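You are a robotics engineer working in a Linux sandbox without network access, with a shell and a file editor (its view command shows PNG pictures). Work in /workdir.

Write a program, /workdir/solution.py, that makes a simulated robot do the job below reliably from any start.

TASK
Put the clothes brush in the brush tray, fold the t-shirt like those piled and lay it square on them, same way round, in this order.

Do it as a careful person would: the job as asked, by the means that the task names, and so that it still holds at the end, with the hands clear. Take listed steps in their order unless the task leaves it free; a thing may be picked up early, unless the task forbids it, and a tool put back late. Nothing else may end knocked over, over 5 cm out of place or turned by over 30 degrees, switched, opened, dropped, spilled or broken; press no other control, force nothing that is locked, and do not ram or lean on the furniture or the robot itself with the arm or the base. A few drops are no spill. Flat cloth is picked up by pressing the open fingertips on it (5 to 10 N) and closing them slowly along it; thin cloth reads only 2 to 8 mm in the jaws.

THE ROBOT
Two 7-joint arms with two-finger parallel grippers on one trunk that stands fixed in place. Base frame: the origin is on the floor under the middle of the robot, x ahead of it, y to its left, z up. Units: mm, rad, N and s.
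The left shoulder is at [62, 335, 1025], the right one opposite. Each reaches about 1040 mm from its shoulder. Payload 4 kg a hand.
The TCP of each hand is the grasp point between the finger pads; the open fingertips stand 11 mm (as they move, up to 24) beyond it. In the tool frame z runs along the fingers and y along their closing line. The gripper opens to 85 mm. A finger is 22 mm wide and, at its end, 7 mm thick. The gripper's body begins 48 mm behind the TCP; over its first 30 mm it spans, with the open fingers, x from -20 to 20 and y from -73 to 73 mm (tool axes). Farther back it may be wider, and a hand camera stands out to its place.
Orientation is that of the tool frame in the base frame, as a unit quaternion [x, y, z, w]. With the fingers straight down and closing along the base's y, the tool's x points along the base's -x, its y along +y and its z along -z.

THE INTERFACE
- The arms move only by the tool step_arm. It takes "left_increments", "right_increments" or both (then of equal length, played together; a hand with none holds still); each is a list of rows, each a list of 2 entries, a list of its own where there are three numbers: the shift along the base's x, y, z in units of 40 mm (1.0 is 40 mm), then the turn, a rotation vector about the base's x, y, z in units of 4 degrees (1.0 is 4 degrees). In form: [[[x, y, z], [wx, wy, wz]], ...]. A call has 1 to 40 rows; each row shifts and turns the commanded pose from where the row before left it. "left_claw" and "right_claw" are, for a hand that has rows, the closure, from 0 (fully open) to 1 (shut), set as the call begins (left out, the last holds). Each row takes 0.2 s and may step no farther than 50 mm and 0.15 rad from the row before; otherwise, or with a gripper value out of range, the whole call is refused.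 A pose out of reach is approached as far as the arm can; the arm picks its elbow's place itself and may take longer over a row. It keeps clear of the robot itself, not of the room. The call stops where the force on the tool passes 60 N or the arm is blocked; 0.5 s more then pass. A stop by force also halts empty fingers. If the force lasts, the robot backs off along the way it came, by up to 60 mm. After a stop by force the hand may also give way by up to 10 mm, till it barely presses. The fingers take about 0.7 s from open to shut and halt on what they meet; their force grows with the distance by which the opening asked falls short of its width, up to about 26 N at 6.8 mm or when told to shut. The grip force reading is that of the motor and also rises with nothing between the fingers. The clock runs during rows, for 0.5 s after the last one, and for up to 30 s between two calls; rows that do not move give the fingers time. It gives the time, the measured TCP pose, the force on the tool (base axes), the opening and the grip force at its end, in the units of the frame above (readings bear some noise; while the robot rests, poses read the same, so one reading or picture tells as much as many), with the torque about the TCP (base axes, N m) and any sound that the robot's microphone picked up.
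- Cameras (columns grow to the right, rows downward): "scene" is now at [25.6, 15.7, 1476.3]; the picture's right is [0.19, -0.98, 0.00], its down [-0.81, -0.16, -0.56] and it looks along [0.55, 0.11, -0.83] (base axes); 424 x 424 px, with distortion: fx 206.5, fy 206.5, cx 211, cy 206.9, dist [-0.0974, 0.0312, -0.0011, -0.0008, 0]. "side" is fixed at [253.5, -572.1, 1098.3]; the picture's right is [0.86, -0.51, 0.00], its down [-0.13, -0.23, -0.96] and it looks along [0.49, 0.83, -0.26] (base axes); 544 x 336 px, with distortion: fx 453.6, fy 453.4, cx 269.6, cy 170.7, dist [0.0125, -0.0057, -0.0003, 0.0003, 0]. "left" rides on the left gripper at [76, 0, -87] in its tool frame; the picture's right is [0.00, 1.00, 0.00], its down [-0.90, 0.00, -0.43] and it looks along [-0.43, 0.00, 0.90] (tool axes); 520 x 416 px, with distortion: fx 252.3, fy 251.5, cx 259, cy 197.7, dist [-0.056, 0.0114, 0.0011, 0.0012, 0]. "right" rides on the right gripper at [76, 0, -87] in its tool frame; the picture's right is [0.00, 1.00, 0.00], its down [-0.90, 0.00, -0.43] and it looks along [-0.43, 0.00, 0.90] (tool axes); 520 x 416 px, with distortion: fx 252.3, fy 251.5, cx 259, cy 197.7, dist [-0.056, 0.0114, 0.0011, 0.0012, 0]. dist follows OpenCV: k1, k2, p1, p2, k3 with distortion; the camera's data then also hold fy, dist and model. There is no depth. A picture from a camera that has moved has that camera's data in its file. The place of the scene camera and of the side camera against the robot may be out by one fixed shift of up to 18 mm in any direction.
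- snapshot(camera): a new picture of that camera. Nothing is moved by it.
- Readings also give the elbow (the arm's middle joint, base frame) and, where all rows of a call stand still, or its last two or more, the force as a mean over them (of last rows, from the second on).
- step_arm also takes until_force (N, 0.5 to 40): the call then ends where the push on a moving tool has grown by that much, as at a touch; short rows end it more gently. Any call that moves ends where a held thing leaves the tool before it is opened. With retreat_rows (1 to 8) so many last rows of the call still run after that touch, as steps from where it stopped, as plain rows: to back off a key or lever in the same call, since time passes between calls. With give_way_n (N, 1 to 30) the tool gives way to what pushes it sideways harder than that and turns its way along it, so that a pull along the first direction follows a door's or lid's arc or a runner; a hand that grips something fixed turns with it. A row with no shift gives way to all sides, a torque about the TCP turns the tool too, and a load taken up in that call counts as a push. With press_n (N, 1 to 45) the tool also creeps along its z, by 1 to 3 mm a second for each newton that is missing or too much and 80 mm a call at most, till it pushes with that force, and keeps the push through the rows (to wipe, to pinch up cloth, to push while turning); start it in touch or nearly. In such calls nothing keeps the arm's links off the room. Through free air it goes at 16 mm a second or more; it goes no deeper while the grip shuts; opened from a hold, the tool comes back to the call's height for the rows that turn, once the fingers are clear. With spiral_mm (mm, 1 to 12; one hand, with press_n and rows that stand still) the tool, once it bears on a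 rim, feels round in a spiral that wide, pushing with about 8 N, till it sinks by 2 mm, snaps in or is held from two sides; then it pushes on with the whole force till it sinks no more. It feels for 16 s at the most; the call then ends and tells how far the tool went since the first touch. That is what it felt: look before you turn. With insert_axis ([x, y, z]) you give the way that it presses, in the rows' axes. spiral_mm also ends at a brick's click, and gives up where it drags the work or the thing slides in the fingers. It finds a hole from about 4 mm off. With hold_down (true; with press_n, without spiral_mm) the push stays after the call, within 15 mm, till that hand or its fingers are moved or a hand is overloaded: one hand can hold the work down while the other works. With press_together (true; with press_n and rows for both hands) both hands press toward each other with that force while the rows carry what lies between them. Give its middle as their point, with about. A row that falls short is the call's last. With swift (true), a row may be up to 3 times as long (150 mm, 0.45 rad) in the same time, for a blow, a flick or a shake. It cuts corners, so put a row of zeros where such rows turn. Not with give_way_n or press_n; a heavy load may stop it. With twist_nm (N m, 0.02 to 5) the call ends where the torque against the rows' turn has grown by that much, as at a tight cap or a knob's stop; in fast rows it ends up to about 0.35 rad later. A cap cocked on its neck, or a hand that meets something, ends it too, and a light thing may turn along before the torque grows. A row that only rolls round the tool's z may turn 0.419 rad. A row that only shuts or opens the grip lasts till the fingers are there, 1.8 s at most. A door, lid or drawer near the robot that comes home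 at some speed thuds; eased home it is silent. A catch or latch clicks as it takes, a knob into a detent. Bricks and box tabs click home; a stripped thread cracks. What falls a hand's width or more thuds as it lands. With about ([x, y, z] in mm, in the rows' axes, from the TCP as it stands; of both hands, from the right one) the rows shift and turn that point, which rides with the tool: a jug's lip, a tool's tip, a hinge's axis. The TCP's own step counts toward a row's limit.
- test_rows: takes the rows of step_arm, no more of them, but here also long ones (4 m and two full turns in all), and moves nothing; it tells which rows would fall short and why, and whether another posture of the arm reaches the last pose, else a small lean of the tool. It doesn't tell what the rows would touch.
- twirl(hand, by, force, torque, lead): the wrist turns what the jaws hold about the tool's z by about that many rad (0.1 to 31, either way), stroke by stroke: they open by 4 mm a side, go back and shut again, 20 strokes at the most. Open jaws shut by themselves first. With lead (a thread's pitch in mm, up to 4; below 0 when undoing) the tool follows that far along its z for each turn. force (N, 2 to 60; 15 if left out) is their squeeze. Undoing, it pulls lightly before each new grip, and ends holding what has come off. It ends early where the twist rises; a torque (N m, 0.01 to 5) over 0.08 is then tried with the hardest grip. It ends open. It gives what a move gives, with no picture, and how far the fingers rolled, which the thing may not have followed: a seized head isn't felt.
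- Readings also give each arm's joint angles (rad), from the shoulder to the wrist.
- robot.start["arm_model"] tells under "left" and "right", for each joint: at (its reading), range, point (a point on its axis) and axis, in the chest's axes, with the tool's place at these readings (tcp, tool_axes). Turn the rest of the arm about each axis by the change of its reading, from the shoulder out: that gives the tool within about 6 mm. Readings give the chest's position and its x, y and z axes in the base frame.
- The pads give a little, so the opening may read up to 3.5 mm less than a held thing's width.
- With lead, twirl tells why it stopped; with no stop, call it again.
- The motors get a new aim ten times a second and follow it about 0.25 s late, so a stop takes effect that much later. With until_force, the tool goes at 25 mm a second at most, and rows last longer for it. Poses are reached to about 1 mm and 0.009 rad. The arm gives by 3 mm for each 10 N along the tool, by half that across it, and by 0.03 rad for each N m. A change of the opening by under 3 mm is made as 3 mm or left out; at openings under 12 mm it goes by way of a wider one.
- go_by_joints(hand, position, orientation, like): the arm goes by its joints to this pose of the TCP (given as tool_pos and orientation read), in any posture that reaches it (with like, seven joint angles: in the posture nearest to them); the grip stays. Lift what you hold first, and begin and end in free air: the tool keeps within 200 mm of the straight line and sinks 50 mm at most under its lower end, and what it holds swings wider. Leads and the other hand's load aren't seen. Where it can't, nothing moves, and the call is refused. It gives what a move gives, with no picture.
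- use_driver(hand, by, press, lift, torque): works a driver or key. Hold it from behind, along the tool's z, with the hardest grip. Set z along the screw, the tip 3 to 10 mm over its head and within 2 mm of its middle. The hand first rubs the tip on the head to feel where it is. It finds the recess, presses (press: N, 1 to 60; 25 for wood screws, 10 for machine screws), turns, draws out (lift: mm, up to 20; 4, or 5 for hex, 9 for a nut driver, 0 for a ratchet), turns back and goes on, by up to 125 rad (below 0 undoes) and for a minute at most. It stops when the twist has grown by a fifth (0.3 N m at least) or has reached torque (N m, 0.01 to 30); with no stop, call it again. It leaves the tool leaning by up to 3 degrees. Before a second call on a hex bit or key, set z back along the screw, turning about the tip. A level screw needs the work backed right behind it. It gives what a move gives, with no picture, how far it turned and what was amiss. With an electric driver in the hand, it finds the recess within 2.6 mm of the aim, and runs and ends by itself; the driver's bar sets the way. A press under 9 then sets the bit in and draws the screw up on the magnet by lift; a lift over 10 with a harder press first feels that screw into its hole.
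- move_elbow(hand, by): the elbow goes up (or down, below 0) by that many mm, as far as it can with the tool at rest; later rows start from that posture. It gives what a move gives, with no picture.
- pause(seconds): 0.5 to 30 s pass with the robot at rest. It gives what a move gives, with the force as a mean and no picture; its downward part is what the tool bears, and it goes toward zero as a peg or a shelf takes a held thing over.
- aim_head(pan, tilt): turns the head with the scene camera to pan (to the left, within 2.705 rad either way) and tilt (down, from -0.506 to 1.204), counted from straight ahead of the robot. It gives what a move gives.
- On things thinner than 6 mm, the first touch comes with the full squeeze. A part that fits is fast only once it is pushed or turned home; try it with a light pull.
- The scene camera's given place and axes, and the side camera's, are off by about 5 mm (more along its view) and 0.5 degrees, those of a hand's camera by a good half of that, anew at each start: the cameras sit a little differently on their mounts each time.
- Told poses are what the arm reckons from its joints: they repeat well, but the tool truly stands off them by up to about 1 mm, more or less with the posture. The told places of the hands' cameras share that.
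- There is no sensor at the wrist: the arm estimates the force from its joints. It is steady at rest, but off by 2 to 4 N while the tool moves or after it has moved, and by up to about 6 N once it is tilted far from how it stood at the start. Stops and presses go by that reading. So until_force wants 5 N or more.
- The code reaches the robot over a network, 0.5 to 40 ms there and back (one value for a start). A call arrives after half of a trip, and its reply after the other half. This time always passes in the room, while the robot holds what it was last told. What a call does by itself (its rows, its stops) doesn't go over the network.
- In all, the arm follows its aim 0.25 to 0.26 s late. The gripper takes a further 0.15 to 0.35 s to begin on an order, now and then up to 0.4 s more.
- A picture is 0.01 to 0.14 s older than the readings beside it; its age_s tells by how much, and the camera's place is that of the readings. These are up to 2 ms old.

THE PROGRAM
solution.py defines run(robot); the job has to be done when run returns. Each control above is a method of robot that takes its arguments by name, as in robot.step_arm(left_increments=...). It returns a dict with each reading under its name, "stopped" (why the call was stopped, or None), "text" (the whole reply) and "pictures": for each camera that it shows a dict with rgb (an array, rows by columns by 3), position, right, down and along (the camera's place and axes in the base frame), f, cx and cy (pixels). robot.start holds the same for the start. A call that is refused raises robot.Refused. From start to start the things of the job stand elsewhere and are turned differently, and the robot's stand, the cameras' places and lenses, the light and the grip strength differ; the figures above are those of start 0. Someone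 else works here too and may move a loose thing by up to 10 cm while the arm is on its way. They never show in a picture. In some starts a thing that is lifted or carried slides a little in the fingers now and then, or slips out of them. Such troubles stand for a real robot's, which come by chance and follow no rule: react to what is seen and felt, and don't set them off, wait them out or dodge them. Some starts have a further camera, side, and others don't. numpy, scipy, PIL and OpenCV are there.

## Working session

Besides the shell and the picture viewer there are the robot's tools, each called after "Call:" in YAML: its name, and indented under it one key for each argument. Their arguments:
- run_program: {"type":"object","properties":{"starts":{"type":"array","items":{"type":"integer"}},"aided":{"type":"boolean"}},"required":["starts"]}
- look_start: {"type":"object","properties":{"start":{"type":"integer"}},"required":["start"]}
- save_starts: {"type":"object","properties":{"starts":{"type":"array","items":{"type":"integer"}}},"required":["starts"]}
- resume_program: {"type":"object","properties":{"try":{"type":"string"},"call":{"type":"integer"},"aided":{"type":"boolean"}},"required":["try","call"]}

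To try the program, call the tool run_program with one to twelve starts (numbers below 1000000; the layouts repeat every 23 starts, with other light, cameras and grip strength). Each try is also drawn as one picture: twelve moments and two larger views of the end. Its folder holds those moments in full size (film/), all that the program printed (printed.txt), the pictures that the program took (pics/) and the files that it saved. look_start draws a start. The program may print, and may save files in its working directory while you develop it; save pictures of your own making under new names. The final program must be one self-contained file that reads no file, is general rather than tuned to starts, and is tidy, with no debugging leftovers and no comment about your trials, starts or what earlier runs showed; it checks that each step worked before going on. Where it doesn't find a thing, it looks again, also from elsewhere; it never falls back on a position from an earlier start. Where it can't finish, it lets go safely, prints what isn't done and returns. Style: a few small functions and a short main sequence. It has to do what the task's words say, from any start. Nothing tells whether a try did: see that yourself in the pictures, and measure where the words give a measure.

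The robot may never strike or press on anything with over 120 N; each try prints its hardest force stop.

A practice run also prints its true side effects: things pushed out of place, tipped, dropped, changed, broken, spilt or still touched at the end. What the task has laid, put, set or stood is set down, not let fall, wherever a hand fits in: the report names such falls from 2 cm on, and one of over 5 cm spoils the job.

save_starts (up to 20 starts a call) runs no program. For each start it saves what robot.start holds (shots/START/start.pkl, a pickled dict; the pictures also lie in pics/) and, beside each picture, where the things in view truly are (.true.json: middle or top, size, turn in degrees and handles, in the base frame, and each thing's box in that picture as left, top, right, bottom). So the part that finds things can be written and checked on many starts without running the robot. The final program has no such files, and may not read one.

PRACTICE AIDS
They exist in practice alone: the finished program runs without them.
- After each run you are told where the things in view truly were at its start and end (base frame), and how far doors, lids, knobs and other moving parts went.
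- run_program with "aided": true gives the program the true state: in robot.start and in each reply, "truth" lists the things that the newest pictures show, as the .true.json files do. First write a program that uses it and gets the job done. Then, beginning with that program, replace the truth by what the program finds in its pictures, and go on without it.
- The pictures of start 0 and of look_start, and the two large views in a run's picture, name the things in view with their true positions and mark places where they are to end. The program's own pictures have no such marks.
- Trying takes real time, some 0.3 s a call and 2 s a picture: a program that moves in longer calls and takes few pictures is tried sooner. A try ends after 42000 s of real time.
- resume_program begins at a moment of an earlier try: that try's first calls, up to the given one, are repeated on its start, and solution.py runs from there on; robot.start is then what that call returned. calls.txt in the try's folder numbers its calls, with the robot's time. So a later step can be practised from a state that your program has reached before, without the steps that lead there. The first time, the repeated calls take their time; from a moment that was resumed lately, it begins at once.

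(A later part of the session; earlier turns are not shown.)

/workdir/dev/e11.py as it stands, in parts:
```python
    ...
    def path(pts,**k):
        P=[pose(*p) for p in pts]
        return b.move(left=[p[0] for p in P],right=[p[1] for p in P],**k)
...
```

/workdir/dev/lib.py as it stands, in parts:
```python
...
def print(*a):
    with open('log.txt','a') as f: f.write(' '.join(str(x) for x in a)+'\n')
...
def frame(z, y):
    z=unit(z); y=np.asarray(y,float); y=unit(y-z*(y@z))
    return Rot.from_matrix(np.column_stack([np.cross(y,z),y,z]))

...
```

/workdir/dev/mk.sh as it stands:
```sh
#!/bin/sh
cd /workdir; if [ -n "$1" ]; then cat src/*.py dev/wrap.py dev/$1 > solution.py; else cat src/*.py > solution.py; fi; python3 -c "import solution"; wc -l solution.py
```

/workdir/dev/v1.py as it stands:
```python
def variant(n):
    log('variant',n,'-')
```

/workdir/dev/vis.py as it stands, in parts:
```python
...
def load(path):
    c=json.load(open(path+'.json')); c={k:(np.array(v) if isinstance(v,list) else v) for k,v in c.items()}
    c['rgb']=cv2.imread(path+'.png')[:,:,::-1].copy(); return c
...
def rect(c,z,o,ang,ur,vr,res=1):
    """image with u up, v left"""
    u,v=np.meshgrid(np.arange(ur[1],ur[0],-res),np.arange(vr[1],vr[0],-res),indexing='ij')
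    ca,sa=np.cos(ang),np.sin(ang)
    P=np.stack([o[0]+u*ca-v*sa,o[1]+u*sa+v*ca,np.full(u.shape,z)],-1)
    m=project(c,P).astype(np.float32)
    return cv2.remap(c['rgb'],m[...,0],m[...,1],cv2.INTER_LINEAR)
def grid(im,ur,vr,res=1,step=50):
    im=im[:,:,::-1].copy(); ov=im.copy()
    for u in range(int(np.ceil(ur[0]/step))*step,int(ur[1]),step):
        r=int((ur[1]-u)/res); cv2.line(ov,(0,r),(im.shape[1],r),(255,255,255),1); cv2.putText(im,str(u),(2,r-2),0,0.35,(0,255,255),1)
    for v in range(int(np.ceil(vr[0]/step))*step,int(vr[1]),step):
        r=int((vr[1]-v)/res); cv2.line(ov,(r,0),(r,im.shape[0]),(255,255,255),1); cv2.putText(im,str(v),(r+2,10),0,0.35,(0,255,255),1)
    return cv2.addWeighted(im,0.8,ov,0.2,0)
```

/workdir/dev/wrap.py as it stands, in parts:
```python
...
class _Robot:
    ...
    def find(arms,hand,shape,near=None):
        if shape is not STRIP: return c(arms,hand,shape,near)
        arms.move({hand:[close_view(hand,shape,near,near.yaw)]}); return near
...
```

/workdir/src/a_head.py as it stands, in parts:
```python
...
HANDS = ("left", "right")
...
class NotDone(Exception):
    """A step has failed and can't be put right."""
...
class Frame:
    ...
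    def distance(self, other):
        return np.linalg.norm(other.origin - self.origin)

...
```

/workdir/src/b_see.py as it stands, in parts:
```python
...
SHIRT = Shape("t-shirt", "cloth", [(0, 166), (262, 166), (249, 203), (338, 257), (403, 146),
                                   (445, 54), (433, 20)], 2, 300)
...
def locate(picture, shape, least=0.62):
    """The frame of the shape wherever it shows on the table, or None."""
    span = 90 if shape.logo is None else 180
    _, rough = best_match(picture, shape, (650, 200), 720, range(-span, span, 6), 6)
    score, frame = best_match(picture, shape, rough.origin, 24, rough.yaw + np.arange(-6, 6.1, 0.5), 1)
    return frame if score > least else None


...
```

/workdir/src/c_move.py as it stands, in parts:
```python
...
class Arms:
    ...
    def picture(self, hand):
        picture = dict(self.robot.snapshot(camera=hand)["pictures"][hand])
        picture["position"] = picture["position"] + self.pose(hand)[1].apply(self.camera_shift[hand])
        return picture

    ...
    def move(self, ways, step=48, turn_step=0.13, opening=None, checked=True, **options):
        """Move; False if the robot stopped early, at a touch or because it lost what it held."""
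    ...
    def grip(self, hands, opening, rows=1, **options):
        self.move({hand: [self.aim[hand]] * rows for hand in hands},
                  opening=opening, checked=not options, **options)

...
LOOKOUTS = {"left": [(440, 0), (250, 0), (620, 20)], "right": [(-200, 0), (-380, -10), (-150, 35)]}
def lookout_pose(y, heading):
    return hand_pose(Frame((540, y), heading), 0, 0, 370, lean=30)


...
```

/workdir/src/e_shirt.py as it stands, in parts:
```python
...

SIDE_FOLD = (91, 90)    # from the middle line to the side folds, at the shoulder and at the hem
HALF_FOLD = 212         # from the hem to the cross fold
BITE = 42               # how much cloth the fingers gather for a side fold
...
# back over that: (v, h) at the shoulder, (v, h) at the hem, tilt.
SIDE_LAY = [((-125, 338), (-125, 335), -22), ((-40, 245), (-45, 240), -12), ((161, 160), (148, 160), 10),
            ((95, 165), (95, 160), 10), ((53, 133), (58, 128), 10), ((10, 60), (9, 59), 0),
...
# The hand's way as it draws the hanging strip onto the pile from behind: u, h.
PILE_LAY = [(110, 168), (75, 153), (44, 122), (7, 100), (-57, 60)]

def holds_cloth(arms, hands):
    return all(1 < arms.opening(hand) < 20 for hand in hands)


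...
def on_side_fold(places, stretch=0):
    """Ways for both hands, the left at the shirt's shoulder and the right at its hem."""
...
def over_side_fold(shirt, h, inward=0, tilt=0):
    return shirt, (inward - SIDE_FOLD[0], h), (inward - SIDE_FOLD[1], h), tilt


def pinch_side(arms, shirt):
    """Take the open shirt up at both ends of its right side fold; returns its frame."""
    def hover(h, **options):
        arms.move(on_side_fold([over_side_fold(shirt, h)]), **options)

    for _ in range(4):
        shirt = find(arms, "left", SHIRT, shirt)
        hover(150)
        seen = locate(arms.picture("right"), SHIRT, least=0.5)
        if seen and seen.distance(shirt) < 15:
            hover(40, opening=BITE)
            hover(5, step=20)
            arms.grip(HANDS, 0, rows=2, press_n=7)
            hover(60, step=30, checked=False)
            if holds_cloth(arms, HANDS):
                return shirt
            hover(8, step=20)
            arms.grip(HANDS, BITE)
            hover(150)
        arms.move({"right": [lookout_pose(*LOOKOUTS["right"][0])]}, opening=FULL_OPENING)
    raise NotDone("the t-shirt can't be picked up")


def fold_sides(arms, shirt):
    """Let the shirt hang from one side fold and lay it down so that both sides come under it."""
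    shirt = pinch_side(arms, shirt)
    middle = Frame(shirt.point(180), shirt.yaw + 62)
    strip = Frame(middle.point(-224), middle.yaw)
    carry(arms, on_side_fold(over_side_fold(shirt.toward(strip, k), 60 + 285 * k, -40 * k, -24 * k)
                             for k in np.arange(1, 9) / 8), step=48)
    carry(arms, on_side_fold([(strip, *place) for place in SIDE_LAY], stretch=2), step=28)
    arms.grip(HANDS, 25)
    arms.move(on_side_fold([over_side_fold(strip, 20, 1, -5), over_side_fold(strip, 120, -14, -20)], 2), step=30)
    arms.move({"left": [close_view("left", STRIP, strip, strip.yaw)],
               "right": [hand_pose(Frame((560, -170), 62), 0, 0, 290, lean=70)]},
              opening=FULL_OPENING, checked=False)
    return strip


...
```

View /workdir/pics/f.png

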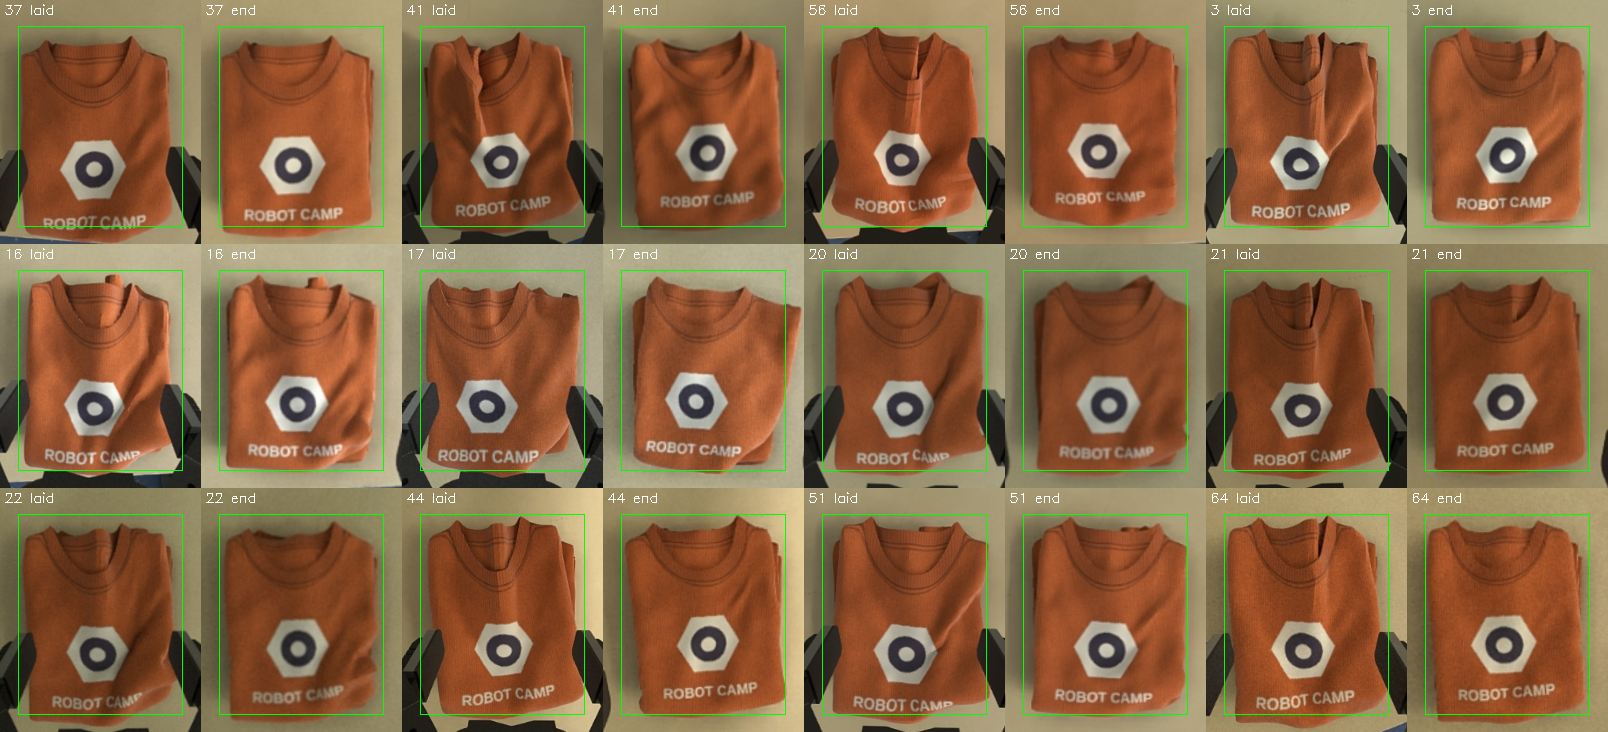

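```bash
cd /workdir && grep -v "^look_from\|^snap" runs/042_start17/log.txt | sed 's/ q\[[^]]*\]//g; s/wall=[0-9]* *//' | cut -c1-235 | sed -n '1,75p'
```

```text
variant 17 -
swing t=8.9 | r [528.6, -200.0, 1130.6] F[-0.4, 1.3, 0.0] w85.2 g0.0
swing t=15.5 | l [528.0, 439.8, 1130.8] F[-1.3, -4.4, -1.2] w85.2 g0.1
  see tray 0.99 [ 651. -206.] -10.5 err [-4.   5.4] -0.5
  see tray 1.0 [ 652. -205.] -10.5 err [-3.2  6.5] -0.5
  see tray 0.99 [ 654. -206.] -10.5 err [-1.   5.9] -0.5
  see tray 1.0 [ 649. -209.] -9.5 err [-5.4  2.1] 0.5
  see brush 0.93 [653. -94.] 5.0 err [-2.1 -2.9] 3.0
  see brush 0.98 [652. -89.] 1.5 err [-2.9  2.1] -0.5
  see tray 1.0 [ 653. -210.] -10.0 err [-1.3  1.8] 0.0
pick_brush/stow_brush t=29.6 | r [645.7, -88.8, 853.2] F[0.0, 1.3, -1.1] w85.2 g0.1
  see brush 0.98 [653. -89.] 1.5 err [-1.9  2.1] -0.5
pick_brush/stow_brush t=30.8 | r [644.9, -89.3, 817.8] F[0.2, 0.4, 0.1] w61.9 g0.1
pick_brush/stow_brush t=33.1 | r [644.8, -89.4, 774.0] F[0.0, 0.2, 0.4] w61.9 g0.0
grip/pick_brush t=34.9 | r [644.8, -89.5, 774.3] F[-0.2, 0.5, 0.5] w40.1 g23.8
rise/set_brush_down t=35.8 | r [644.9, -89.6, 815.4] F[-1.9, 0.4, -2.7] w40.1 g23.1
set_brush_down/stow_brush t=37.1 | r [646.3, -208.4, 816.9] F[0.8, 1.5, -0.4] w40.1 g23.3
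set_brush_down/stow_brush t=39.6 stopped in row 9 (right hand): the force on the tool changed by as much as was asked; the  | r [647.2, -208.9, 778.4] F[-0.6, 1.5, 0.5] w40.1 g23.9
grip/stow_brush t=40.7 | r [647.3, -208.9, 778.4] F[-0.5, 1.5, 0.4] w50.4 g0.1
rise/stow_brush t=41.8 | r [646.8, -208.7, 858.9] F[-0.2, 0.4, -1.3] w49.9 g0.1
  see brush 0.99 [ 657. -209.] -9.5 err [-1.5  2.8] 0.5
  see brush 0.98 [ 657. -209.] -9.5 err [-1.5  2.8] 0.5
  see tray 0.95 [ 654. -210.] -9.5 err [-0.3  2. ] 0.5
stow_brush t=46.8 | r [528.3, -200.0, 1130.3] F[-0.8, 0.1, -2.2] w85.2 g0.0
  see t-shirt 0.94 [506. 176.] 3.5 err [-0.6  6.1] -0.6
  see pile 0.89 [685. 574.] -15.5 err [-1.4 -2.4] -0.5
  see pile 0.94 [686. 576.] -16.0 err [-1.  -0.3] -1.0
  see pile 0.94 [686. 576.] -16.0 err [-1.  -0.3] -1.0
  see pile 0.93 [687. 576.] -15.5 err [0. 0.] -0.5
  see t-shirt 0.87 [508. 171.] 4.0 err [1.1 0.9] -0.1
hover/pinch_side t=63.0 | l [900.0, 106.8, 911.0] F[-0.6, -2.3, 0.6] w85.2 g0.1 | r [525.7, 82.7, 912.0] F[-1.3, 0.6, -0.8] w85.2 g0.1
  see t-shirt 0.68 [505. 167.] 4.5 err [-2.2 -2.8] 0.4
hover/pinch_side t=65.4 | l [899.7, 107.0, 800.4] F[-1.2, -2.8, 1.0] w42.5 g0.1 | r [525.9, 82.4, 801.8] F[1.1, 3.4, -1.7] w42.0 g0.1
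hover/pinch_side t=67.0 | l [899.5, 107.0, 765.8] F[-0.5, -4.4, 1.2] w42.5 g0.2 | r [526.0, 82.7, 766.9] F[-0.9, 3.2, -1.2] w42.0 g0.0
grip/pinch_side t=72.7 | l [904.9, 107.7, 767.0] F[-2.2, -3.1, 7.8] w5.5 g4.7 | r [530.9, 84.3, 764.1] F[-2.1, -0.1, 7.3] w0.0 g3.7
hover/pinch_side t=73.9 stopped in row 2 (right hand): the held thing left the tool; the commanded pose is now the | l [898.8, 107.1, 813.5] F[0.0, -5.2, -1.8] w4.3 g2.9 | r [525.0, 80.5, 817.8] F[1.5, 2.2, -0.3] w0.0 g0.0
hover/pinch_side t=75.0 | l [899.5, 106.5, 769.0] F[-1.6, -4.9, 0.0] w4.3 g2.5 | r [526.1, 81.6, 770.1] F[0.2, 2.0, 0.7] w0.0 g0.1
grip/pinch_side t=76.3 | l [899.4, 106.9, 768.0] F[-2.7, -5.0, -1.5] w42.5 g0.1 | r [525.8, 81.6, 769.9] F[0.9, 2.8, 1.8] w42.0 g0.1
hover/pinch_side t=78.2 | l [899.6, 106.9, 909.6] F[0.3, -4.5, -0.7] w42.5 g0.1 | r [525.9, 82.4, 911.4] F[1.1, 1.5, -1.7] w42.0 g0.1
pinch_side/fold_sides t=80.4 | r [527.9, -200.2, 1129.7] F[1.9, 1.8, -1.5] w85.2 g0.0
  see t-shirt 0.67 [519. 170.] 0.5 err [-6.   1.5] 0.7
hover/pinch_side t=87.0 | l [905.9, 82.4, 911.3] F[-3.0, -4.4, -0.6] w84.7 g0.0 | r [531.7, 78.9, 912.2] F[-0.9, 1.5, -0.4] w85.2 g0.1
  see t-shirt 0.54 [519. 166.] 1.0 err [-6.  -2.5] 1.2
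hover/pinch_side t=90.2 | l [905.8, 82.7, 801.4] F[0.2, -2.4, -0.4] w42.0 g0.1 | r [530.8, 79.6, 801.1] F[-0.1, 2.8, -1.1] w42.5 g0.0
hover/pinch_side t=91.3 | l [905.6, 82.2, 766.1] F[-0.6, -3.7, 1.8] w42.0 g0.2 | r [531.1, 79.7, 766.2] F[0.0, 2.8, 1.1] w42.5 g0.0
grip/pinch_side t=97.0 | l [912.4, 82.2, 767.1] F[-1.9, -4.8, 6.7] w4.8 g6.4 | r [537.6, 79.7, 764.1] F[-1.5, -0.4, 7.3] w4.3 g4.0
hover/pinch_side t=98.0 | l [905.3, 82.7, 813.9] F[0.1, -5.0, -1.1] w4.3 g6.0 | r [530.0, 79.6, 816.9] F[1.1, 1.1, -1.0] w4.3 g3.2
fold_sides t=102.5 | l [881.4, 259.2, 1102.3] F[-0.1, -5.0, 0.2] w4.3 g5.5 | r [709.3, -73.5, 1105.3] F[0.6, 3.9, -2.2] w4.3 g2.9
fold_sides t=108.4 | l [827.6, 289.6, 773.0] F[-1.3, -3.5, 0.6] w4.3 g5.8 | r [653.4, -47.0, 774.1] F[1.1, 4.1, -1.4] w4.3 g3.2
grip/fold_sides t=109.7 | l [827.5, 289.2, 772.0] F[-0.1, -3.6, 0.0] w25.2 g0.1 | r [653.3, -46.9, 773.4] F[1.2, 4.2, -0.3] w25.2 g0.1
fold_sides t=111.2 | l [860.6, 271.5, 879.5] F[1.1, -3.5, 1.7] w25.2 g0.0 | r [685.9, -63.6, 880.3] F[0.8, 2.6, -0.1] w25.2 g0.1
fold_sides t=113.9 | l [670.3, 119.2, 1041.3] F[0.6, -2.2, -0.1] w85.2 g0.0 | r [550.1, -190.4, 1037.7] F[1.2, 2.9, -1.7] w84.7 g0.1
   truth ('own_corners', [[53, -613, 2], [92, -603, 1], [104, -240, 6], [211, -304, 1]]) ('neck', [123, -185, 2]) ('centre', [111, -383, 7]) 763.0 0.52
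  see pile 0.94 [687. 577.] -16.0 err [-0.3  1. ] -1.0
pile [687. 577. 740.] -16.0
shift {'left': array([ 0.14265993, -0.63107923,  0.08607667]), 'right': array([0.92327606, 3.65413823, 0.52875772])}
   truth ('own_corners', [[53, -613, 2], [92, -603, 1], [104, -240, 6], [211, -304, 1]]) ('neck', [123, -185, 2]) ('centre', [111, -383, 7]) 763.0 0.52
   truth ('own_corners', [[53, -613, 2], [92, -603, 1], [104, -240, 6], [211, -304, 1]]) ('neck', [123, -185, 2]) ('centre', [111, -383, 7]) 763.0 0.52
  see folded strip 0.86 [590. -29.] 64.5 err [-2.8  9.7] -3.7
  STRIP w [170, 168, 166, 170, 170, 173, 175] mid [0.0, 2.0, 0.0, -3.0, -4.0, -5.5, -8.5] u 2 438 logo 14.8 flaps [[-5, 9, 2], [12, -28, 1], [370, 27, 6], [328, -90, 1], [428, 18, 2]] 763.0
pinch_middle/fold_onto_pile t=126.5 | l [680.3, 161.7, 799.1] F[2.2, -3.4, -0.7] w85.2 g0.1
pinch_middle/fold_onto_pile t=127.6 | l [683.2, 165.8, 760.2] F[0.7, -1.5, 0.2] w85.2 g0.1
grip/pinch_middle t=129.8 | l [685.5, 165.3, 761.2] F[2.5, -1.6, 9.5] w66.0 g2.7
grip/pinch_middle t=131.5 | l [685.7, 165.9, 766.3] F[1.5, 0.0, 8.6] w42.0 g2.3
grip/pinch_middle t=133.2 | l [685.4, 165.6, 768.2] F[1.8, -0.7, 8.5] w17.5 g3.3
pinch_middle/fold_onto_pile t=134.1 | l [677.8, 163.1, 796.4] F[2.0, -1.1, -1.1] w16.3 g0.0
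grip/pinch_middle t=135.6 | l [677.9, 162.8, 797.2] F[1.3, -1.8, -0.3] w85.2 g0.0
pinch_middle/fold_onto_pile t=136.7 | l [682.2, 162.4, 759.7] F[-1.4, -0.8, 1.6] w85.2 g0.0
grip/pinch_middle t=138.2 | l [684.9, 162.9, 762.9] F[-0.4, 0.1, 8.8] w64.3 g4.1
grip/pinch_middle t=139.7 | l [685.6, 163.0, 767.0] F[1.6, -1.2, 9.9] w43.2 g2.9
grip/pinch_middle t=141.8 | l [684.4, 162.3, 769.5] F[0.3, -1.0, 8.4] w7.9 g21.1
pinch_middle/fold_onto_pile t=142.8 | l [678.6, 162.2, 807.8] F[0.2, -1.9, -1.1] w7.9 g20.8
fold_onto_pile/fold_onto_pile t=144.6 | l [681.1, 161.8, 936.8] F[1.1, -0.3, -0.6] w7.9 g21.0
fold_onto_pile/fold_onto_pile t=148.7 | l [681.1, 161.9, 936.3] F[0.4, -1.7, -0.3] w7.7 g20.5
fold_onto_pile/fold_onto_pile t=154.6 | l [836.3, 533.9, 922.2] F[1.1, -3.9, -1.4] w7.7 g20.6
```

View /workdir/runs/042_start17/film.png

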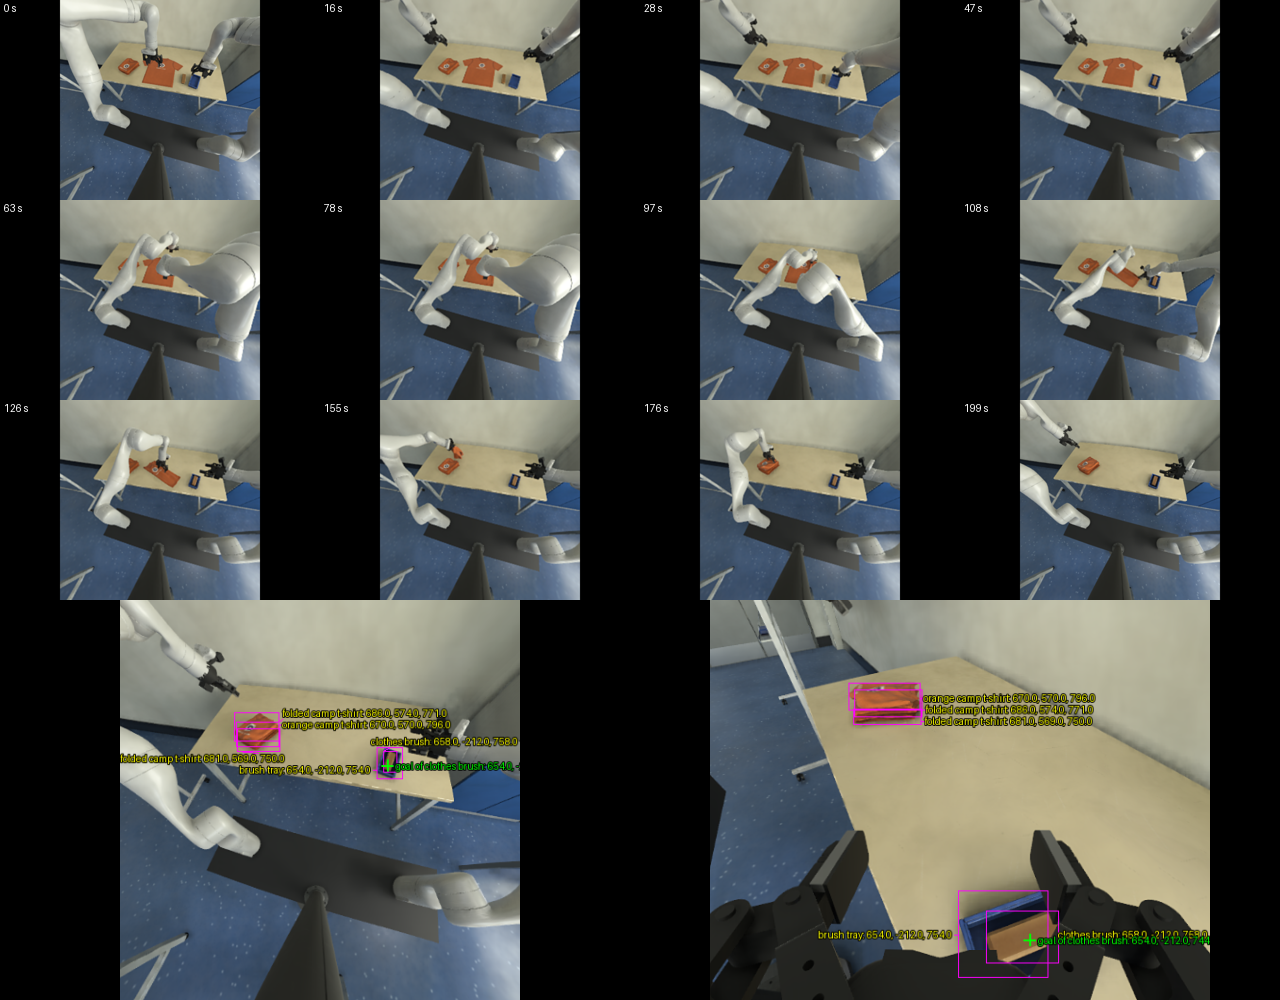

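```bash
cd /workdir && for d in runs/0[234]*_start*; do [ -f $d/log.txt ] || continue; n=$(grep -c "^grip/pinch_side" $d/log.txt); b=$(grep -c "^grip/pick_brush" $d/log.txt); if [ $n -gt 1 ] || [ $b -gt 1 ]; then echo "$d brush$b $(grep "^grip/pinch_side" $d/log.txt | grep -o ' w[0-9][0-9.]* g[0-9.]*' | tr -d '\n')"; fi; done; ls runs/0[234]*/log.txt | wc -l; for d in runs/04[012]_start*; do grep "^grip/pinch_side" $d/log.txt | head -1| grep -o ' w[0-9][0-9.]* g[0-9.]*' | tr -d '\n'; echo -n " ($(basename $d|sed s/start//));"; done; ls -d runs/*_start17
```

```text
runs/023_start18 brush2  w0.0 g22.1 w0.0 g24.6
runs/034_start19 brush2  w4.0 g6.8 w4.0 g7.9
runs/036_start11 brush2  w4.3 g21.0 w4.3 g20.5
runs/036_start57 brush2  w4.5 g8.1 w4.5 g12.3
runs/041_start17 brush1  w5.3 g3.8 w0.0 g18.8 w42.5 g0.0 w42.0 g0.0 w6.5 g7.5 w4.1 g5.3
runs/041_start3 brush2  w2.6 g33.6 w2.6 g33.2
runs/042_start16 brush2  w4.3 g4.0 w3.6 g11.6
runs/042_start17 brush1  w5.5 g4.7 w0.0 g3.7 w42.5 g0.1 w42.0 g0.1 w4.8 g6.4 w4.3 g4.0
runs/042_start3 brush2  w3.3 g33.7 w2.6 g33.4
165
 w4.5 g6.5 w3.2 g44.0 (040_1); w4.4 g2.5 w4.8 g4.4 (040_12); w4.0 g8.9 w4.0 g5.6 (040_14); w4.4 g5.2 w4.7 g6.1 (040_2); w3.6 g13.7 w3.6 g12.5 (040_3); w4.8 g3.7 w3.3 g31.5 (040_37); w3.1 g22.5 w4.5 g7.4 (040_4); w4.4 g4.7 w3.2 g41.4 (040_41); w6.1 g3.1 w4.9 g5.6 (040_5); w4.0 g8.7 w4.3 g6.2 (040_56); w3.0 g38.1 w4.4 g6.1 (040_7); w4.8 g5.4 w5.1 g4.9 (040_9); w4.0 g8.3 w4.4 g5.7 (041_12); w3.9 g4.4 w3.7 g8.3 (041_13); w4.0 g10.5 w4.3 g6.8 (041_16); w5.3 g3.8 w0.0 g18.8 (041_17); w3.1 g40.0 w3.6 g12.1 (041_20); w2.6 g42.2 w4.0 g13.7 (041_21); w3.1 g24.5 w3.1 g25.2 (041_22); w2.6 g33.6 w2.6 g33.2 (041_3); w2.9 g31.1 w4.0 g5.0 (041_37); w3.2 g41.3 w3.2 g18.7 (041_41); w3.2 g21.8 w4.9 g5.5 (041_5); w4.0 g13.8 w5.0 g6.2 (041_56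); w4.3 g4.0 w3.6 g11.6 (042_16); w5.5 g4.7 w0.0 g3.7 (042_17); w4.0 g5.0 w3.6 g12.3 (042_20); w4.3 g8.0 w4.0 g11.8 (042_21); w3.1 g24.5 w4.0 g6.7 (042_22); w3.3 g33.7 w2.6 g33.4 (042_3); w4.0 g8.2 w3.3 g31.4 (042_37); w3.6 g8.8 w4.0 g8.5 (042_41); w4.0 g5.4 w3.6 g12.4 (042_44); w4.5 g6.3 w4.0 g5.6 (042_51); w4.0 g13.4 w4.0 g15.0 (042_56); w4.8 g4.6 w3.2 g27.9 (042_64);runs/011_start17
runs/041_start17
runs/042_start17
```

```bash
cd /workdir && python3 - <<'E'
import sys,glob; sys.path.insert(0,'dev')
from vis import *
ims=[]
for d in ('runs/041_start17','runs/042_start17'):
    F=sorted(glob.glob(d+'/pics/*_left.png')); print([f[-12:-9] for f in F])
    for f in F[6:8]:
        ims.append(grid(rect(load(f[:-4]),742,(507,170),np.radians(4),(-50,500),(-290,290),1.4),(-50,500),(-290,290),1.4))
cv2.imwrite('pics/c.png',np.hstack(ims))
E
```

```text
['000', '041', '043', '046', '048', '050', '053', '068', '085', '088', '115', '122', '130', '138', '146', '154', '159']
['000', '041', '043', '045', '047', '050', '052', '067', '085', '088', '115', '122', '130', '135']
```

View /workdir/pics/c.png

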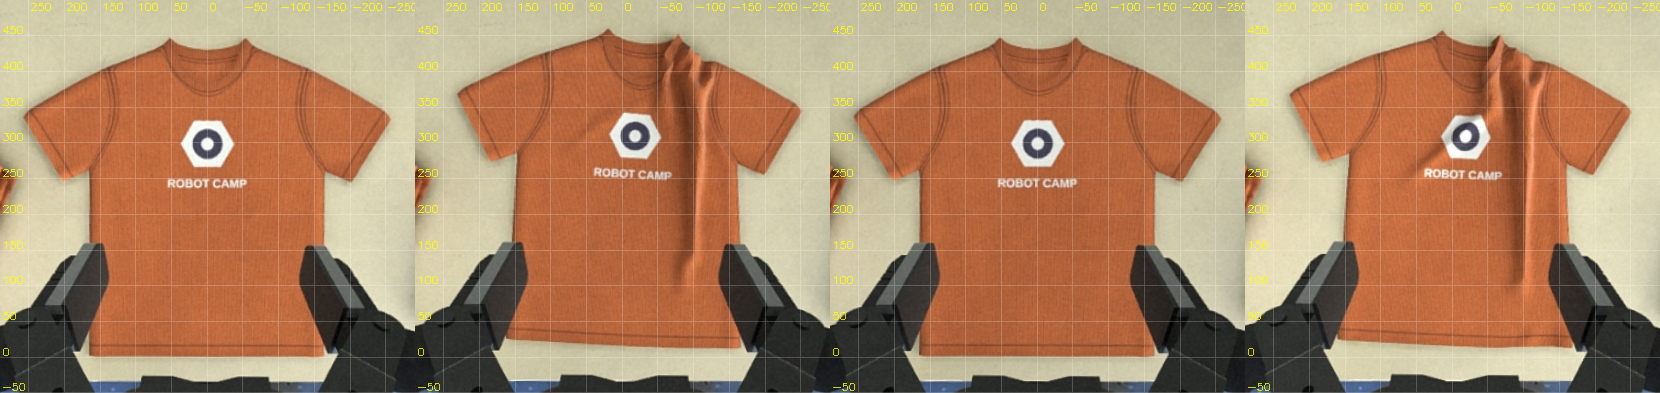

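```bash
cd /workdir && python3 - <<'E'
s=open('src/e_shirt.py').read()
s=s.replace("SIDE_FOLD = (91, 90)","SIDE_FOLD = (90, 89)").replace("((161, 160), (148, 160), 10)","((163, 160), (150, 160), 10)")
s=s.replace("(7, 100), (-57, 60)]","(9, 100), (-52, 60)]")
a=s.index('def pinch_side'); b=s.index('def fold_sides')
s=s[:a]+'''def hover(arms, shirt, h, hands=HANDS, **options):
    ways = on_side_fold([over_side_fold(shirt, h)])
    arms.move({hand: ways[hand] for hand in hands}, **options)


def approach_shirt(arms, shirt):
    """Bring both hands over the open shirt and see that it still lies there; returns its frame."""
    for _ in range(4):
        shirt = find(arms, "left", SHIRT, shirt)
        hover(arms, shirt, 150)
        seen = locate(arms.picture("right"), SHIRT, least=0.5)
        if seen and seen.distance(shirt) < 15:
            return shirt
        arms.move({"right": [lookout_pose(*LOOKOUTS["right"][0])]})
    raise NotDone("the t-shirt doesn't lie where it was seen")


def pinch_side(arms, shirt):
    """Take the shirt up at both ends of its right side fold. Only a hand that stays empty tries again."""
    empty = HANDS
    for force in (7, 8, 9, 10):
        hover(arms, shirt, 40, empty, opening=BITE)
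        hover(arms, shirt, 5, step=20)
        arms.grip(empty, 0, rows=2, press_n=force)
        hover(arms, shirt, 60 if holds_cloth(arms, HANDS) else 18, step=30, checked=False)
        empty = [hand for hand in HANDS if not holds_cloth(arms, [hand])]
        if not empty:
            return
    raise NotDone("the t-shirt can't be picked up")


'''+s[b:]
s=s.replace("    shirt = pinch_side(arms, shirt)\n","    shirt = approach_shirt(arms, shirt)\n    pinch_side(arms, shirt)\n")
open('src/e_shirt.py','w').write(s)
E
dev/mk.sh v1.py
```

```text
657 solution.py
```

Call:
run_program:
  starts: [17,70,71,72,75,76,78,80,81,82,84,88]
  aided: true

```text
start 17: the program ran to its end; ended at 189 s after 104 calls; force stops 0; side effects: none; picture: runs/043_start17/film.png
truly, at the start (base frame, mm): clothes brush middle [655.0, -91.0, 754.0], turned 2.0 degrees; brush tray top [654.0, -212.0, 744.0], turned -10.0 degrees; orange camp t-shirt middle [738.0, 186.0, 742.0], its own corners (two of the hem, then the upper outer ends) [[495.0, 336.0, 742.0], [519.0, 4.0, 742.0], [870.0, -57.0, 743.0], [835.0, 446.0, 743.0]], the middle of its top edge [940.0, 201.0, 742.0], 100% lying open; brush tray middle [654.0, -212.0, 754.0], turned -10.0 degrees
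truly, at the end (base frame, mm): clothes brush middle [657.0, -211.0, 758.0], turned -10.0 degrees; brush tray top [654.0, -212.0, 744.0], turned -10.0 degrees; orange camp t-shirt middle [677.0, 590.0, 795.0], its own corners (two of the hem, then the upper outer ends) [[771.0, 574.0, 795.0], [769.0, 554.0, 802.0], [727.0, 636.0, 796.0], [687.0, 518.0, 784.0]], the middle of its top edge [784.0, 557.0, 802.0], 25% lying open; folded camp t-shirt middle [687.0, 580.0, 771.0], turned -104.0 degrees; folded camp t-shirt middle [683.0, 573.0, 750.0], turned -107.0 degrees; brush tray middle [654.0, -212.0, 754.0], turned -10.0 degrees

start 70: the program ran to its end; ended at 167 s after 86 calls; force stops 0; side effects: none; picture: runs/043_start70/film.png
truly, at the start (base frame, mm): clothes brush middle [637.0, -26.0, 754.0], turned -10.0 degrees; brush tray top [696.0, -207.0, 744.0], turned 29.0 degrees; orange camp t-shirt middle [745.0, 199.0, 742.0], its own corners (two of the hem, then the upper outer ends) [[502.0, 349.0, 742.0], [526.0, 16.0, 742.0], [877.0, -45.0, 743.0], [842.0, 458.0, 743.0]], the middle of its top edge [947.0, 213.0, 742.0], 100% lying open; brush tray middle [696.0, -207.0, 754.0], turned 29.0 degrees
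truly, at the end (base frame, mm): clothes brush middle [697.0, -207.0, 758.0], turned 29.0 degrees; brush tray top [696.0, -207.0, 744.0], turned 29.0 degrees; orange camp t-shirt middle [600.0, 611.0, 796.0], its own corners (two of the hem, then the upper outer ends) [[696.0, 620.0, 807.0], [711.0, 613.0, 796.0], [625.0, 672.0, 798.0], [631.0, 538.0, 783.0]], the middle of its top edge [710.0, 618.0, 807.0], 24% lying open; folded camp t-shirt middle [612.0, 612.0, 771.0], turned -86.0 degrees; folded camp t-shirt middle [611.0, 602.0, 750.0], turned -89.0 degrees; brush tray middle [696.0, -207.0, 754.0], turned 29.0 degrees

start 71: the program ran to its end; ended at 166 s after 86 calls; force stops 0; side effects: none; picture: runs/043_start71/film.png
truly, at the start (base frame, mm): clothes brush middle [629.0, 30.0, 754.0], turned 20.0 degrees; brush tray top [631.0, -128.0, 744.0], turned 6.0 degrees; orange camp t-shirt middle [751.0, 259.0, 742.0], its own corners (two of the hem, then the upper outer ends) [[512.0, 416.0, 742.0], [527.0, 83.0, 742.0], [876.0, 12.0, 743.0], [854.0, 517.0, 743.0]], the middle of its top edge [953.0, 268.0, 742.0], 100% lying open; brush tray middle [631.0, -128.0, 754.0], turned 6.0 degrees
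truly, at the end (base frame, mm): clothes brush middle [631.0, -128.0, 758.0], turned 6.0 degrees; brush tray top [631.0, -128.0, 744.0], turned 6.0 degrees; orange camp t-shirt middle [636.0, 630.0, 795.0], its own corners (two of the hem, then the upper outer ends) [[735.0, 664.0, 799.0], [757.0, 649.0, 794.0], [647.0, 693.0, 800.0], [676.0, 564.0, 788.0]], the middle of its top edge [740.0, 662.0, 802.0], 26% lying open; folded camp t-shirt middle [645.0, 635.0, 771.0], turned -73.0 degrees; folded camp t-shirt middle [648.0, 633.0, 750.0], turned -76.0 degrees; brush tray middle [631.0, -128.0, 754.0], turned 6.0 degrees

start 72: the program ran to its end; ended at 173 s after 93 calls; force stops 0; side effects: none; picture: runs/043_start72/film.png
truly, at the start (base frame, mm): clothes brush middle [636.0, -42.0, 754.0], turned 30.0 degrees; brush tray top [724.0, -218.0, 744.0], turned 23.0 degrees; orange camp t-shirt middle [757.0, 196.0, 742.0], its own corners (two of the hem, then the upper outer ends) [[501.0, 323.0, 742.0], [554.0, -5.0, 742.0], [910.0, -35.0, 743.0], [830.0, 463.0, 743.0]], the middle of its top edge [957.0, 228.0, 742.0], 100% lying open; brush tray middle [724.0, -218.0, 754.0], turned 23.0 degrees
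truly, at the end (base frame, mm): clothes brush middle [724.0, -219.0, 758.0], turned 22.0 degrees; brush tray top [724.0, -218.0, 744.0], turned 23.0 degrees; orange camp t-shirt middle [644.0, 602.0, 798.0], its own corners (two of the hem, then the upper outer ends) [[734.0, 666.0, 809.0], [767.0, 637.0, 794.0], [638.0, 665.0, 799.0], [688.0, 550.0, 787.0]], the middle of its top edge [736.0, 650.0, 814.0], 23% lying open; folded camp t-shirt middle [650.0, 598.0, 771.0], turned -63.0 degrees; folded camp t-shirt middle [652.0, 594.0, 750.0], turned -65.0 degrees; brush tray middle [724.0, -218.0, 754.0], turned 23.0 degrees

start 75: the program ran to its end; ended at 156 s after 86 calls; force stops 0; side effects: none; picture: runs/043_start75/film.png
truly, at the start (base frame, mm): clothes brush middle [628.0, -39.0, 754.0], turned 22.0 degrees; brush tray top [683.0, -145.0, 744.0], turned 5.0 degrees; orange camp t-shirt middle [735.0, 231.0, 742.0], its own corners (two of the hem, then the upper outer ends) [[471.0, 339.0, 742.0], [548.0, 15.0, 742.0], [905.0, 12.0, 743.0], [788.0, 503.0, 743.0]], the middle of its top edge [932.0, 278.0, 742.0], 100% lying open; brush tray middle [683.0, -145.0, 754.0], turned 5.0 degrees; folded camp t-shirt middle [555.0, 557.0, 771.0], turned -63.0 degrees; folded camp t-shirt middle [557.0, 555.0, 750.0], turned -66.0 degrees
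truly, at the end (base frame, mm): clothes brush middle [684.0, -144.0, 758.0], turned 4.0 degrees; brush tray top [683.0, -145.0, 744.0], turned 5.0 degrees; orange camp t-shirt middle [546.0, 557.0, 795.0], its own corners (two of the hem, then the upper outer ends) [[623.0, 610.0, 803.0], [654.0, 613.0, 796.0], [546.0, 618.0, 797.0], [603.0, 508.0, 784.0]], the middle of its top edge [644.0, 606.0, 802.0], 25% lying open; folded camp t-shirt middle [555.0, 557.0, 771.0], turned -63.0 degrees; folded camp t-shirt middle [557.0, 555.0, 750.0], turned -66.0 degrees; brush tray middle [683.0, -145.0, 754.0], turned 5.0 degrees

start 76: the program ran to its end; ended at 191 s after 100 calls; force stops 0; side effects: none; picture: runs/043_start76/film.png
truly, at the start (base frame, mm): clothes brush middle [606.0, -19.0, 754.0], turned -17.0 degrees; brush tray top [659.0, -162.0, 744.0], turned -6.0 degrees; orange camp t-shirt middle [761.0, 212.0, 742.0], its own corners (two of the hem, then the upper outer ends) [[523.0, 370.0, 742.0], [536.0, 37.0, 742.0], [885.0, -35.0, 743.0], [866.0, 469.0, 743.0]], the middle of its top edge [963.0, 220.0, 742.0], 100% lying open; brush tray middle [659.0, -162.0, 754.0], turned -6.0 degrees; folded camp t-shirt middle [679.0, 577.0, 771.0], turned -86.0 degrees; folded camp t-shirt middle [678.0, 569.0, 750.0], turned -89.0 degrees
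truly, at the end (base frame, mm): clothes brush middle [661.0, -162.0, 758.0], turned -6.0 degrees; brush tray top [659.0, -162.0, 744.0], turned -6.0 degrees; orange camp t-shirt middle [673.0, 580.0, 795.0], its own corners (two of the hem, then the upper outer ends) [[763.0, 583.0, 800.0], [767.0, 566.0, 797.0], [701.0, 648.0, 795.0], [720.0, 523.0, 788.0]], the middle of its top edge [781.0, 583.0, 783.0], 25% lying open; folded camp t-shirt middle [679.0, 577.0, 771.0], turned -86.0 degrees; folded camp t-shirt middle [678.0, 569.0, 750.0], turned -89.0 degrees; brush tray middle [659.0, -162.0, 754.0], turned -6.0 degrees

start 78: the program ran to its end; ended at 190 s after 102 calls; force stops 0; side effects: none; picture: runs/043_start78/film.png
truly, at the start (base frame, mm): clothes brush middle [579.0, -31.0, 754.0], turned -4.0 degrees; brush tray top [696.0, -195.0, 744.0], turned -14.0 degrees; orange camp t-shirt middle [737.0, 196.0, 742.0], its own corners (two of the hem, then the upper outer ends) [[494.0, 345.0, 742.0], [518.0, 13.0, 742.0], [870.0, -48.0, 743.0], [834.0, 456.0, 743.0]], the middle of its top edge [940.0, 210.0, 742.0], 100% lying open; brush tray middle [696.0, -195.0, 754.0], turned -14.0 degrees; folded camp t-shirt middle [637.0, 567.0, 771.0], turned -99.0 degrees; folded camp t-shirt middle [634.0, 557.0, 750.0], turned -101.0 degrees
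truly, at the end (base frame, mm): clothes brush middle [696.0, -193.0, 758.0], turned -13.0 degrees; brush tray top [696.0, -195.0, 744.0], turned -14.0 degrees; orange camp t-shirt middle [638.0, 565.0, 793.0], its own corners (two of the hem, then the upper outer ends) [[753.0, 557.0, 797.0], [762.0, 478.0, 777.0], [656.0, 629.0, 799.0], [651.0, 497.0, 793.0]], the middle of its top edge [734.0, 567.0, 801.0], 26% lying open; folded camp t-shirt middle [637.0, 567.0, 771.0], turned -99.0 degrees; folded camp t-shirt middle [634.0, 557.0, 750.0], turned -101.0 degrees; brush tray middle [696.0, -195.0, 754.0], turned -14.0 degrees

start 80: the program ran to its end; ended at 169 s after 95 calls; force stops 0; side effects: none; picture: runs/043_start80/film.png
truly, at the start (base frame, mm): clothes brush middle [670.0, -102.0, 754.0], turned -3.0 degrees; brush tray top [715.0, -234.0, 744.0], turned -19.0 degrees; orange camp t-shirt middle [751.0, 144.0, 742.0], its own corners (two of the hem, then the upper outer ends) [[501.0, 282.0, 742.0], [540.0, -49.0, 742.0], [895.0, -94.0, 743.0], [835.0, 408.0, 743.0]], the middle of its top edge [952.0, 167.0, 742.0], 100% lying open; brush tray middle [715.0, -234.0, 754.0], turned -19.0 degrees; folded camp t-shirt middle [630.0, 507.0, 771.0], turned -103.0 degrees
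truly, at the end (base frame, mm): clothes brush middle [717.0, -234.0, 758.0], turned -19.0 degrees; brush tray top [715.0, -234.0, 744.0], turned -19.0 degrees; orange camp t-shirt middle [629.0, 505.0, 796.0], its own corners (two of the hem, then the upper outer ends) [[727.0, 501.0, 800.0], [739.0, 471.0, 793.0], [663.0, 560.0, 797.0], [655.0, 439.0, 790.0]], the middle of its top edge [734.0, 475.0, 798.0], 26% lying open; folded camp t-shirt middle [630.0, 507.0, 771.0], turned -103.0 degrees; folded camp t-shirt middle [626.0, 501.0, 750.0], turned -105.0 degrees; brush tray middle [715.0, -234.0, 754.0], turned -19.0 degrees

start 81: the program ran to its end; ended at 176 s after 93 calls; force stops 0; side effects: none; picture: runs/043_start81/film.png
truly, at the start (base frame, mm): clothes brush middle [677.0, -49.0, 754.0], turned 8.0 degrees; brush tray top [701.0, -202.0, 744.0], turned 38.0 degrees; orange camp t-shirt middle [749.0, 189.0, 742.0], its own corners (two of the hem, then the upper outer ends) [[496.0, 322.0, 742.0], [542.0, -8.0, 742.0], [897.0, -45.0, 743.0], [828.0, 455.0, 743.0]], the middle of its top edge [950.0, 217.0, 742.0], 100% lying open; brush tray middle [701.0, -202.0, 754.0], turned 38.0 degrees
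truly, at the end (base frame, mm): clothes brush middle [701.0, -202.0, 758.0], turned 38.0 degrees; brush tray top [701.0, -202.0, 744.0], turned 38.0 degrees; orange camp t-shirt middle [645.0, 589.0, 795.0], its own corners (two of the hem, then the upper outer ends) [[744.0, 612.0, 799.0], [750.0, 580.0, 796.0], [673.0, 652.0, 800.0], [674.0, 520.0, 789.0]], the middle of its top edge [756.0, 585.0, 798.0], 25% lying open; folded camp t-shirt middle [649.0, 585.0, 771.0], turned -90.0 degrees; folded camp t-shirt middle [648.0, 571.0, 750.0], turned -93.0 degrees; brush tray middle [701.0, -202.0, 754.0], turned 38.0 degrees

start 82: the program ran to its end; ended at 166 s after 86 calls; force stops 0; side effects: none; picture: runs/043_start82/film.png
truly, at the start (base frame, mm): clothes brush middle [623.0, 0.0, 754.0], turned 11.0 degrees; brush tray top [634.0, -180.0, 744.0], turned -13.0 degrees; orange camp t-shirt middle [735.0, 208.0, 742.0], its own corners (two of the hem, then the upper outer ends) [[488.0, 351.0, 742.0], [521.0, 20.0, 742.0], [874.0, -32.0, 743.0], [825.0, 470.0, 743.0]], the middle of its top edge [937.0, 228.0, 742.0], 100% lying open; brush tray middle [634.0, -180.0, 754.0], turned -13.0 degrees
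truly, at the end (base frame, mm): clothes brush middle [636.0, -180.0, 758.0], turned -13.0 degrees; brush tray top [634.0, -180.0, 744.0], turned -13.0 degrees; orange camp t-shirt middle [683.0, 631.0, 796.0], its own corners (two of the hem, then the upper outer ends) [[786.0, 621.0, 791.0], [795.0, 601.0, 806.0], [715.0, 684.0, 795.0], [695.0, 562.0, 784.0]], the middle of its top edge [788.0, 615.0, 810.0], 24% lying open; folded camp t-shirt middle [691.0, 628.0, 771.0], turned -98.0 degrees; folded camp t-shirt middle [687.0, 619.0, 750.0], turned -101.0 degrees; brush tray middle [634.0, -180.0, 754.0], turned -13.0 degrees

start 84: the program ran to its end; ended at 187 s after 100 calls; force stops 0; side effects: none; picture: runs/043_start84/film.png
truly, at the start (base frame, mm): clothes brush middle [589.0, 33.0, 754.0], turned -9.0 degrees; brush tray top [625.0, -151.0, 744.0], turned 23.0 degrees; orange camp t-shirt middle [765.0, 241.0, 742.0], its own corners (two of the hem, then the upper outer ends) [[535.0, 410.0, 742.0], [531.0, 77.0, 742.0], [877.0, -13.0, 743.0], [882.0, 492.0, 743.0]], the middle of its top edge [967.0, 238.0, 742.0], 100% lying open; brush tray middle [625.0, -151.0, 754.0], turned 23.0 degrees
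truly, at the end (base frame, mm): clothes brush middle [625.0, -151.0, 758.0], turned 24.0 degrees; brush tray top [625.0, -151.0, 744.0], turned 23.0 degrees; orange camp t-shirt middle [717.0, 648.0, 795.0], its own corners (two of the hem, then the upper outer ends) [[815.0, 688.0, 798.0], [817.0, 690.0, 791.0], [718.0, 708.0, 796.0], [772.0, 610.0, 785.0]], the middle of its top edge [815.0, 690.0, 801.0], 26% lying open; folded camp t-shirt middle [715.0, 646.0, 771.0], turned -70.0 degrees; folded camp t-shirt middle [717.0, 639.0, 750.0], turned -72.0 degrees; brush tray middle [625.0, -151.0, 754.0], turned 23.0 degrees

start 88: the program ran to its end; ended at 168 s after 95 calls; force stops 0; side effects: none; picture: runs/043_start88/film.png
truly, at the start (base frame, mm): clothes brush middle [664.0, -68.0, 754.0], turned 7.0 degrees; brush tray top [720.0, -276.0, 744.0], turned -30.0 degrees; orange camp t-shirt middle [744.0, 150.0, 742.0], its own corners (two of the hem, then the upper outer ends) [[491.0, 281.0, 742.0], [539.0, -48.0, 742.0], [894.0, -84.0, 743.0], [822.0, 416.0, 743.0]], the middle of its top edge [945.0, 179.0, 742.0], 100% lying open; brush tray middle [720.0, -276.0, 754.0], turned -30.0 degrees
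truly, at the end (base frame, mm): clothes brush middle [720.0, -277.0, 758.0], turned -30.0 degrees; brush tray top [720.0, -276.0, 744.0], turned -30.0 degrees; orange camp t-shirt middle [674.0, 544.0, 794.0], its own corners (two of the hem, then the upper outer ends) [[760.0, 600.0, 807.0], [771.0, 611.0, 798.0], [664.0, 604.0, 795.0], [731.0, 502.0, 793.0]], the middle of its top edge [767.0, 597.0, 808.0], 25% lying open; folded camp t-shirt middle [682.0, 546.0, 771.0], turned -58.0 degrees; folded camp t-shirt middle [685.0, 538.0, 750.0], turned -61.0 degrees; brush tray middle [720.0, -276.0, 754.0], turned -30.0 degrees
```

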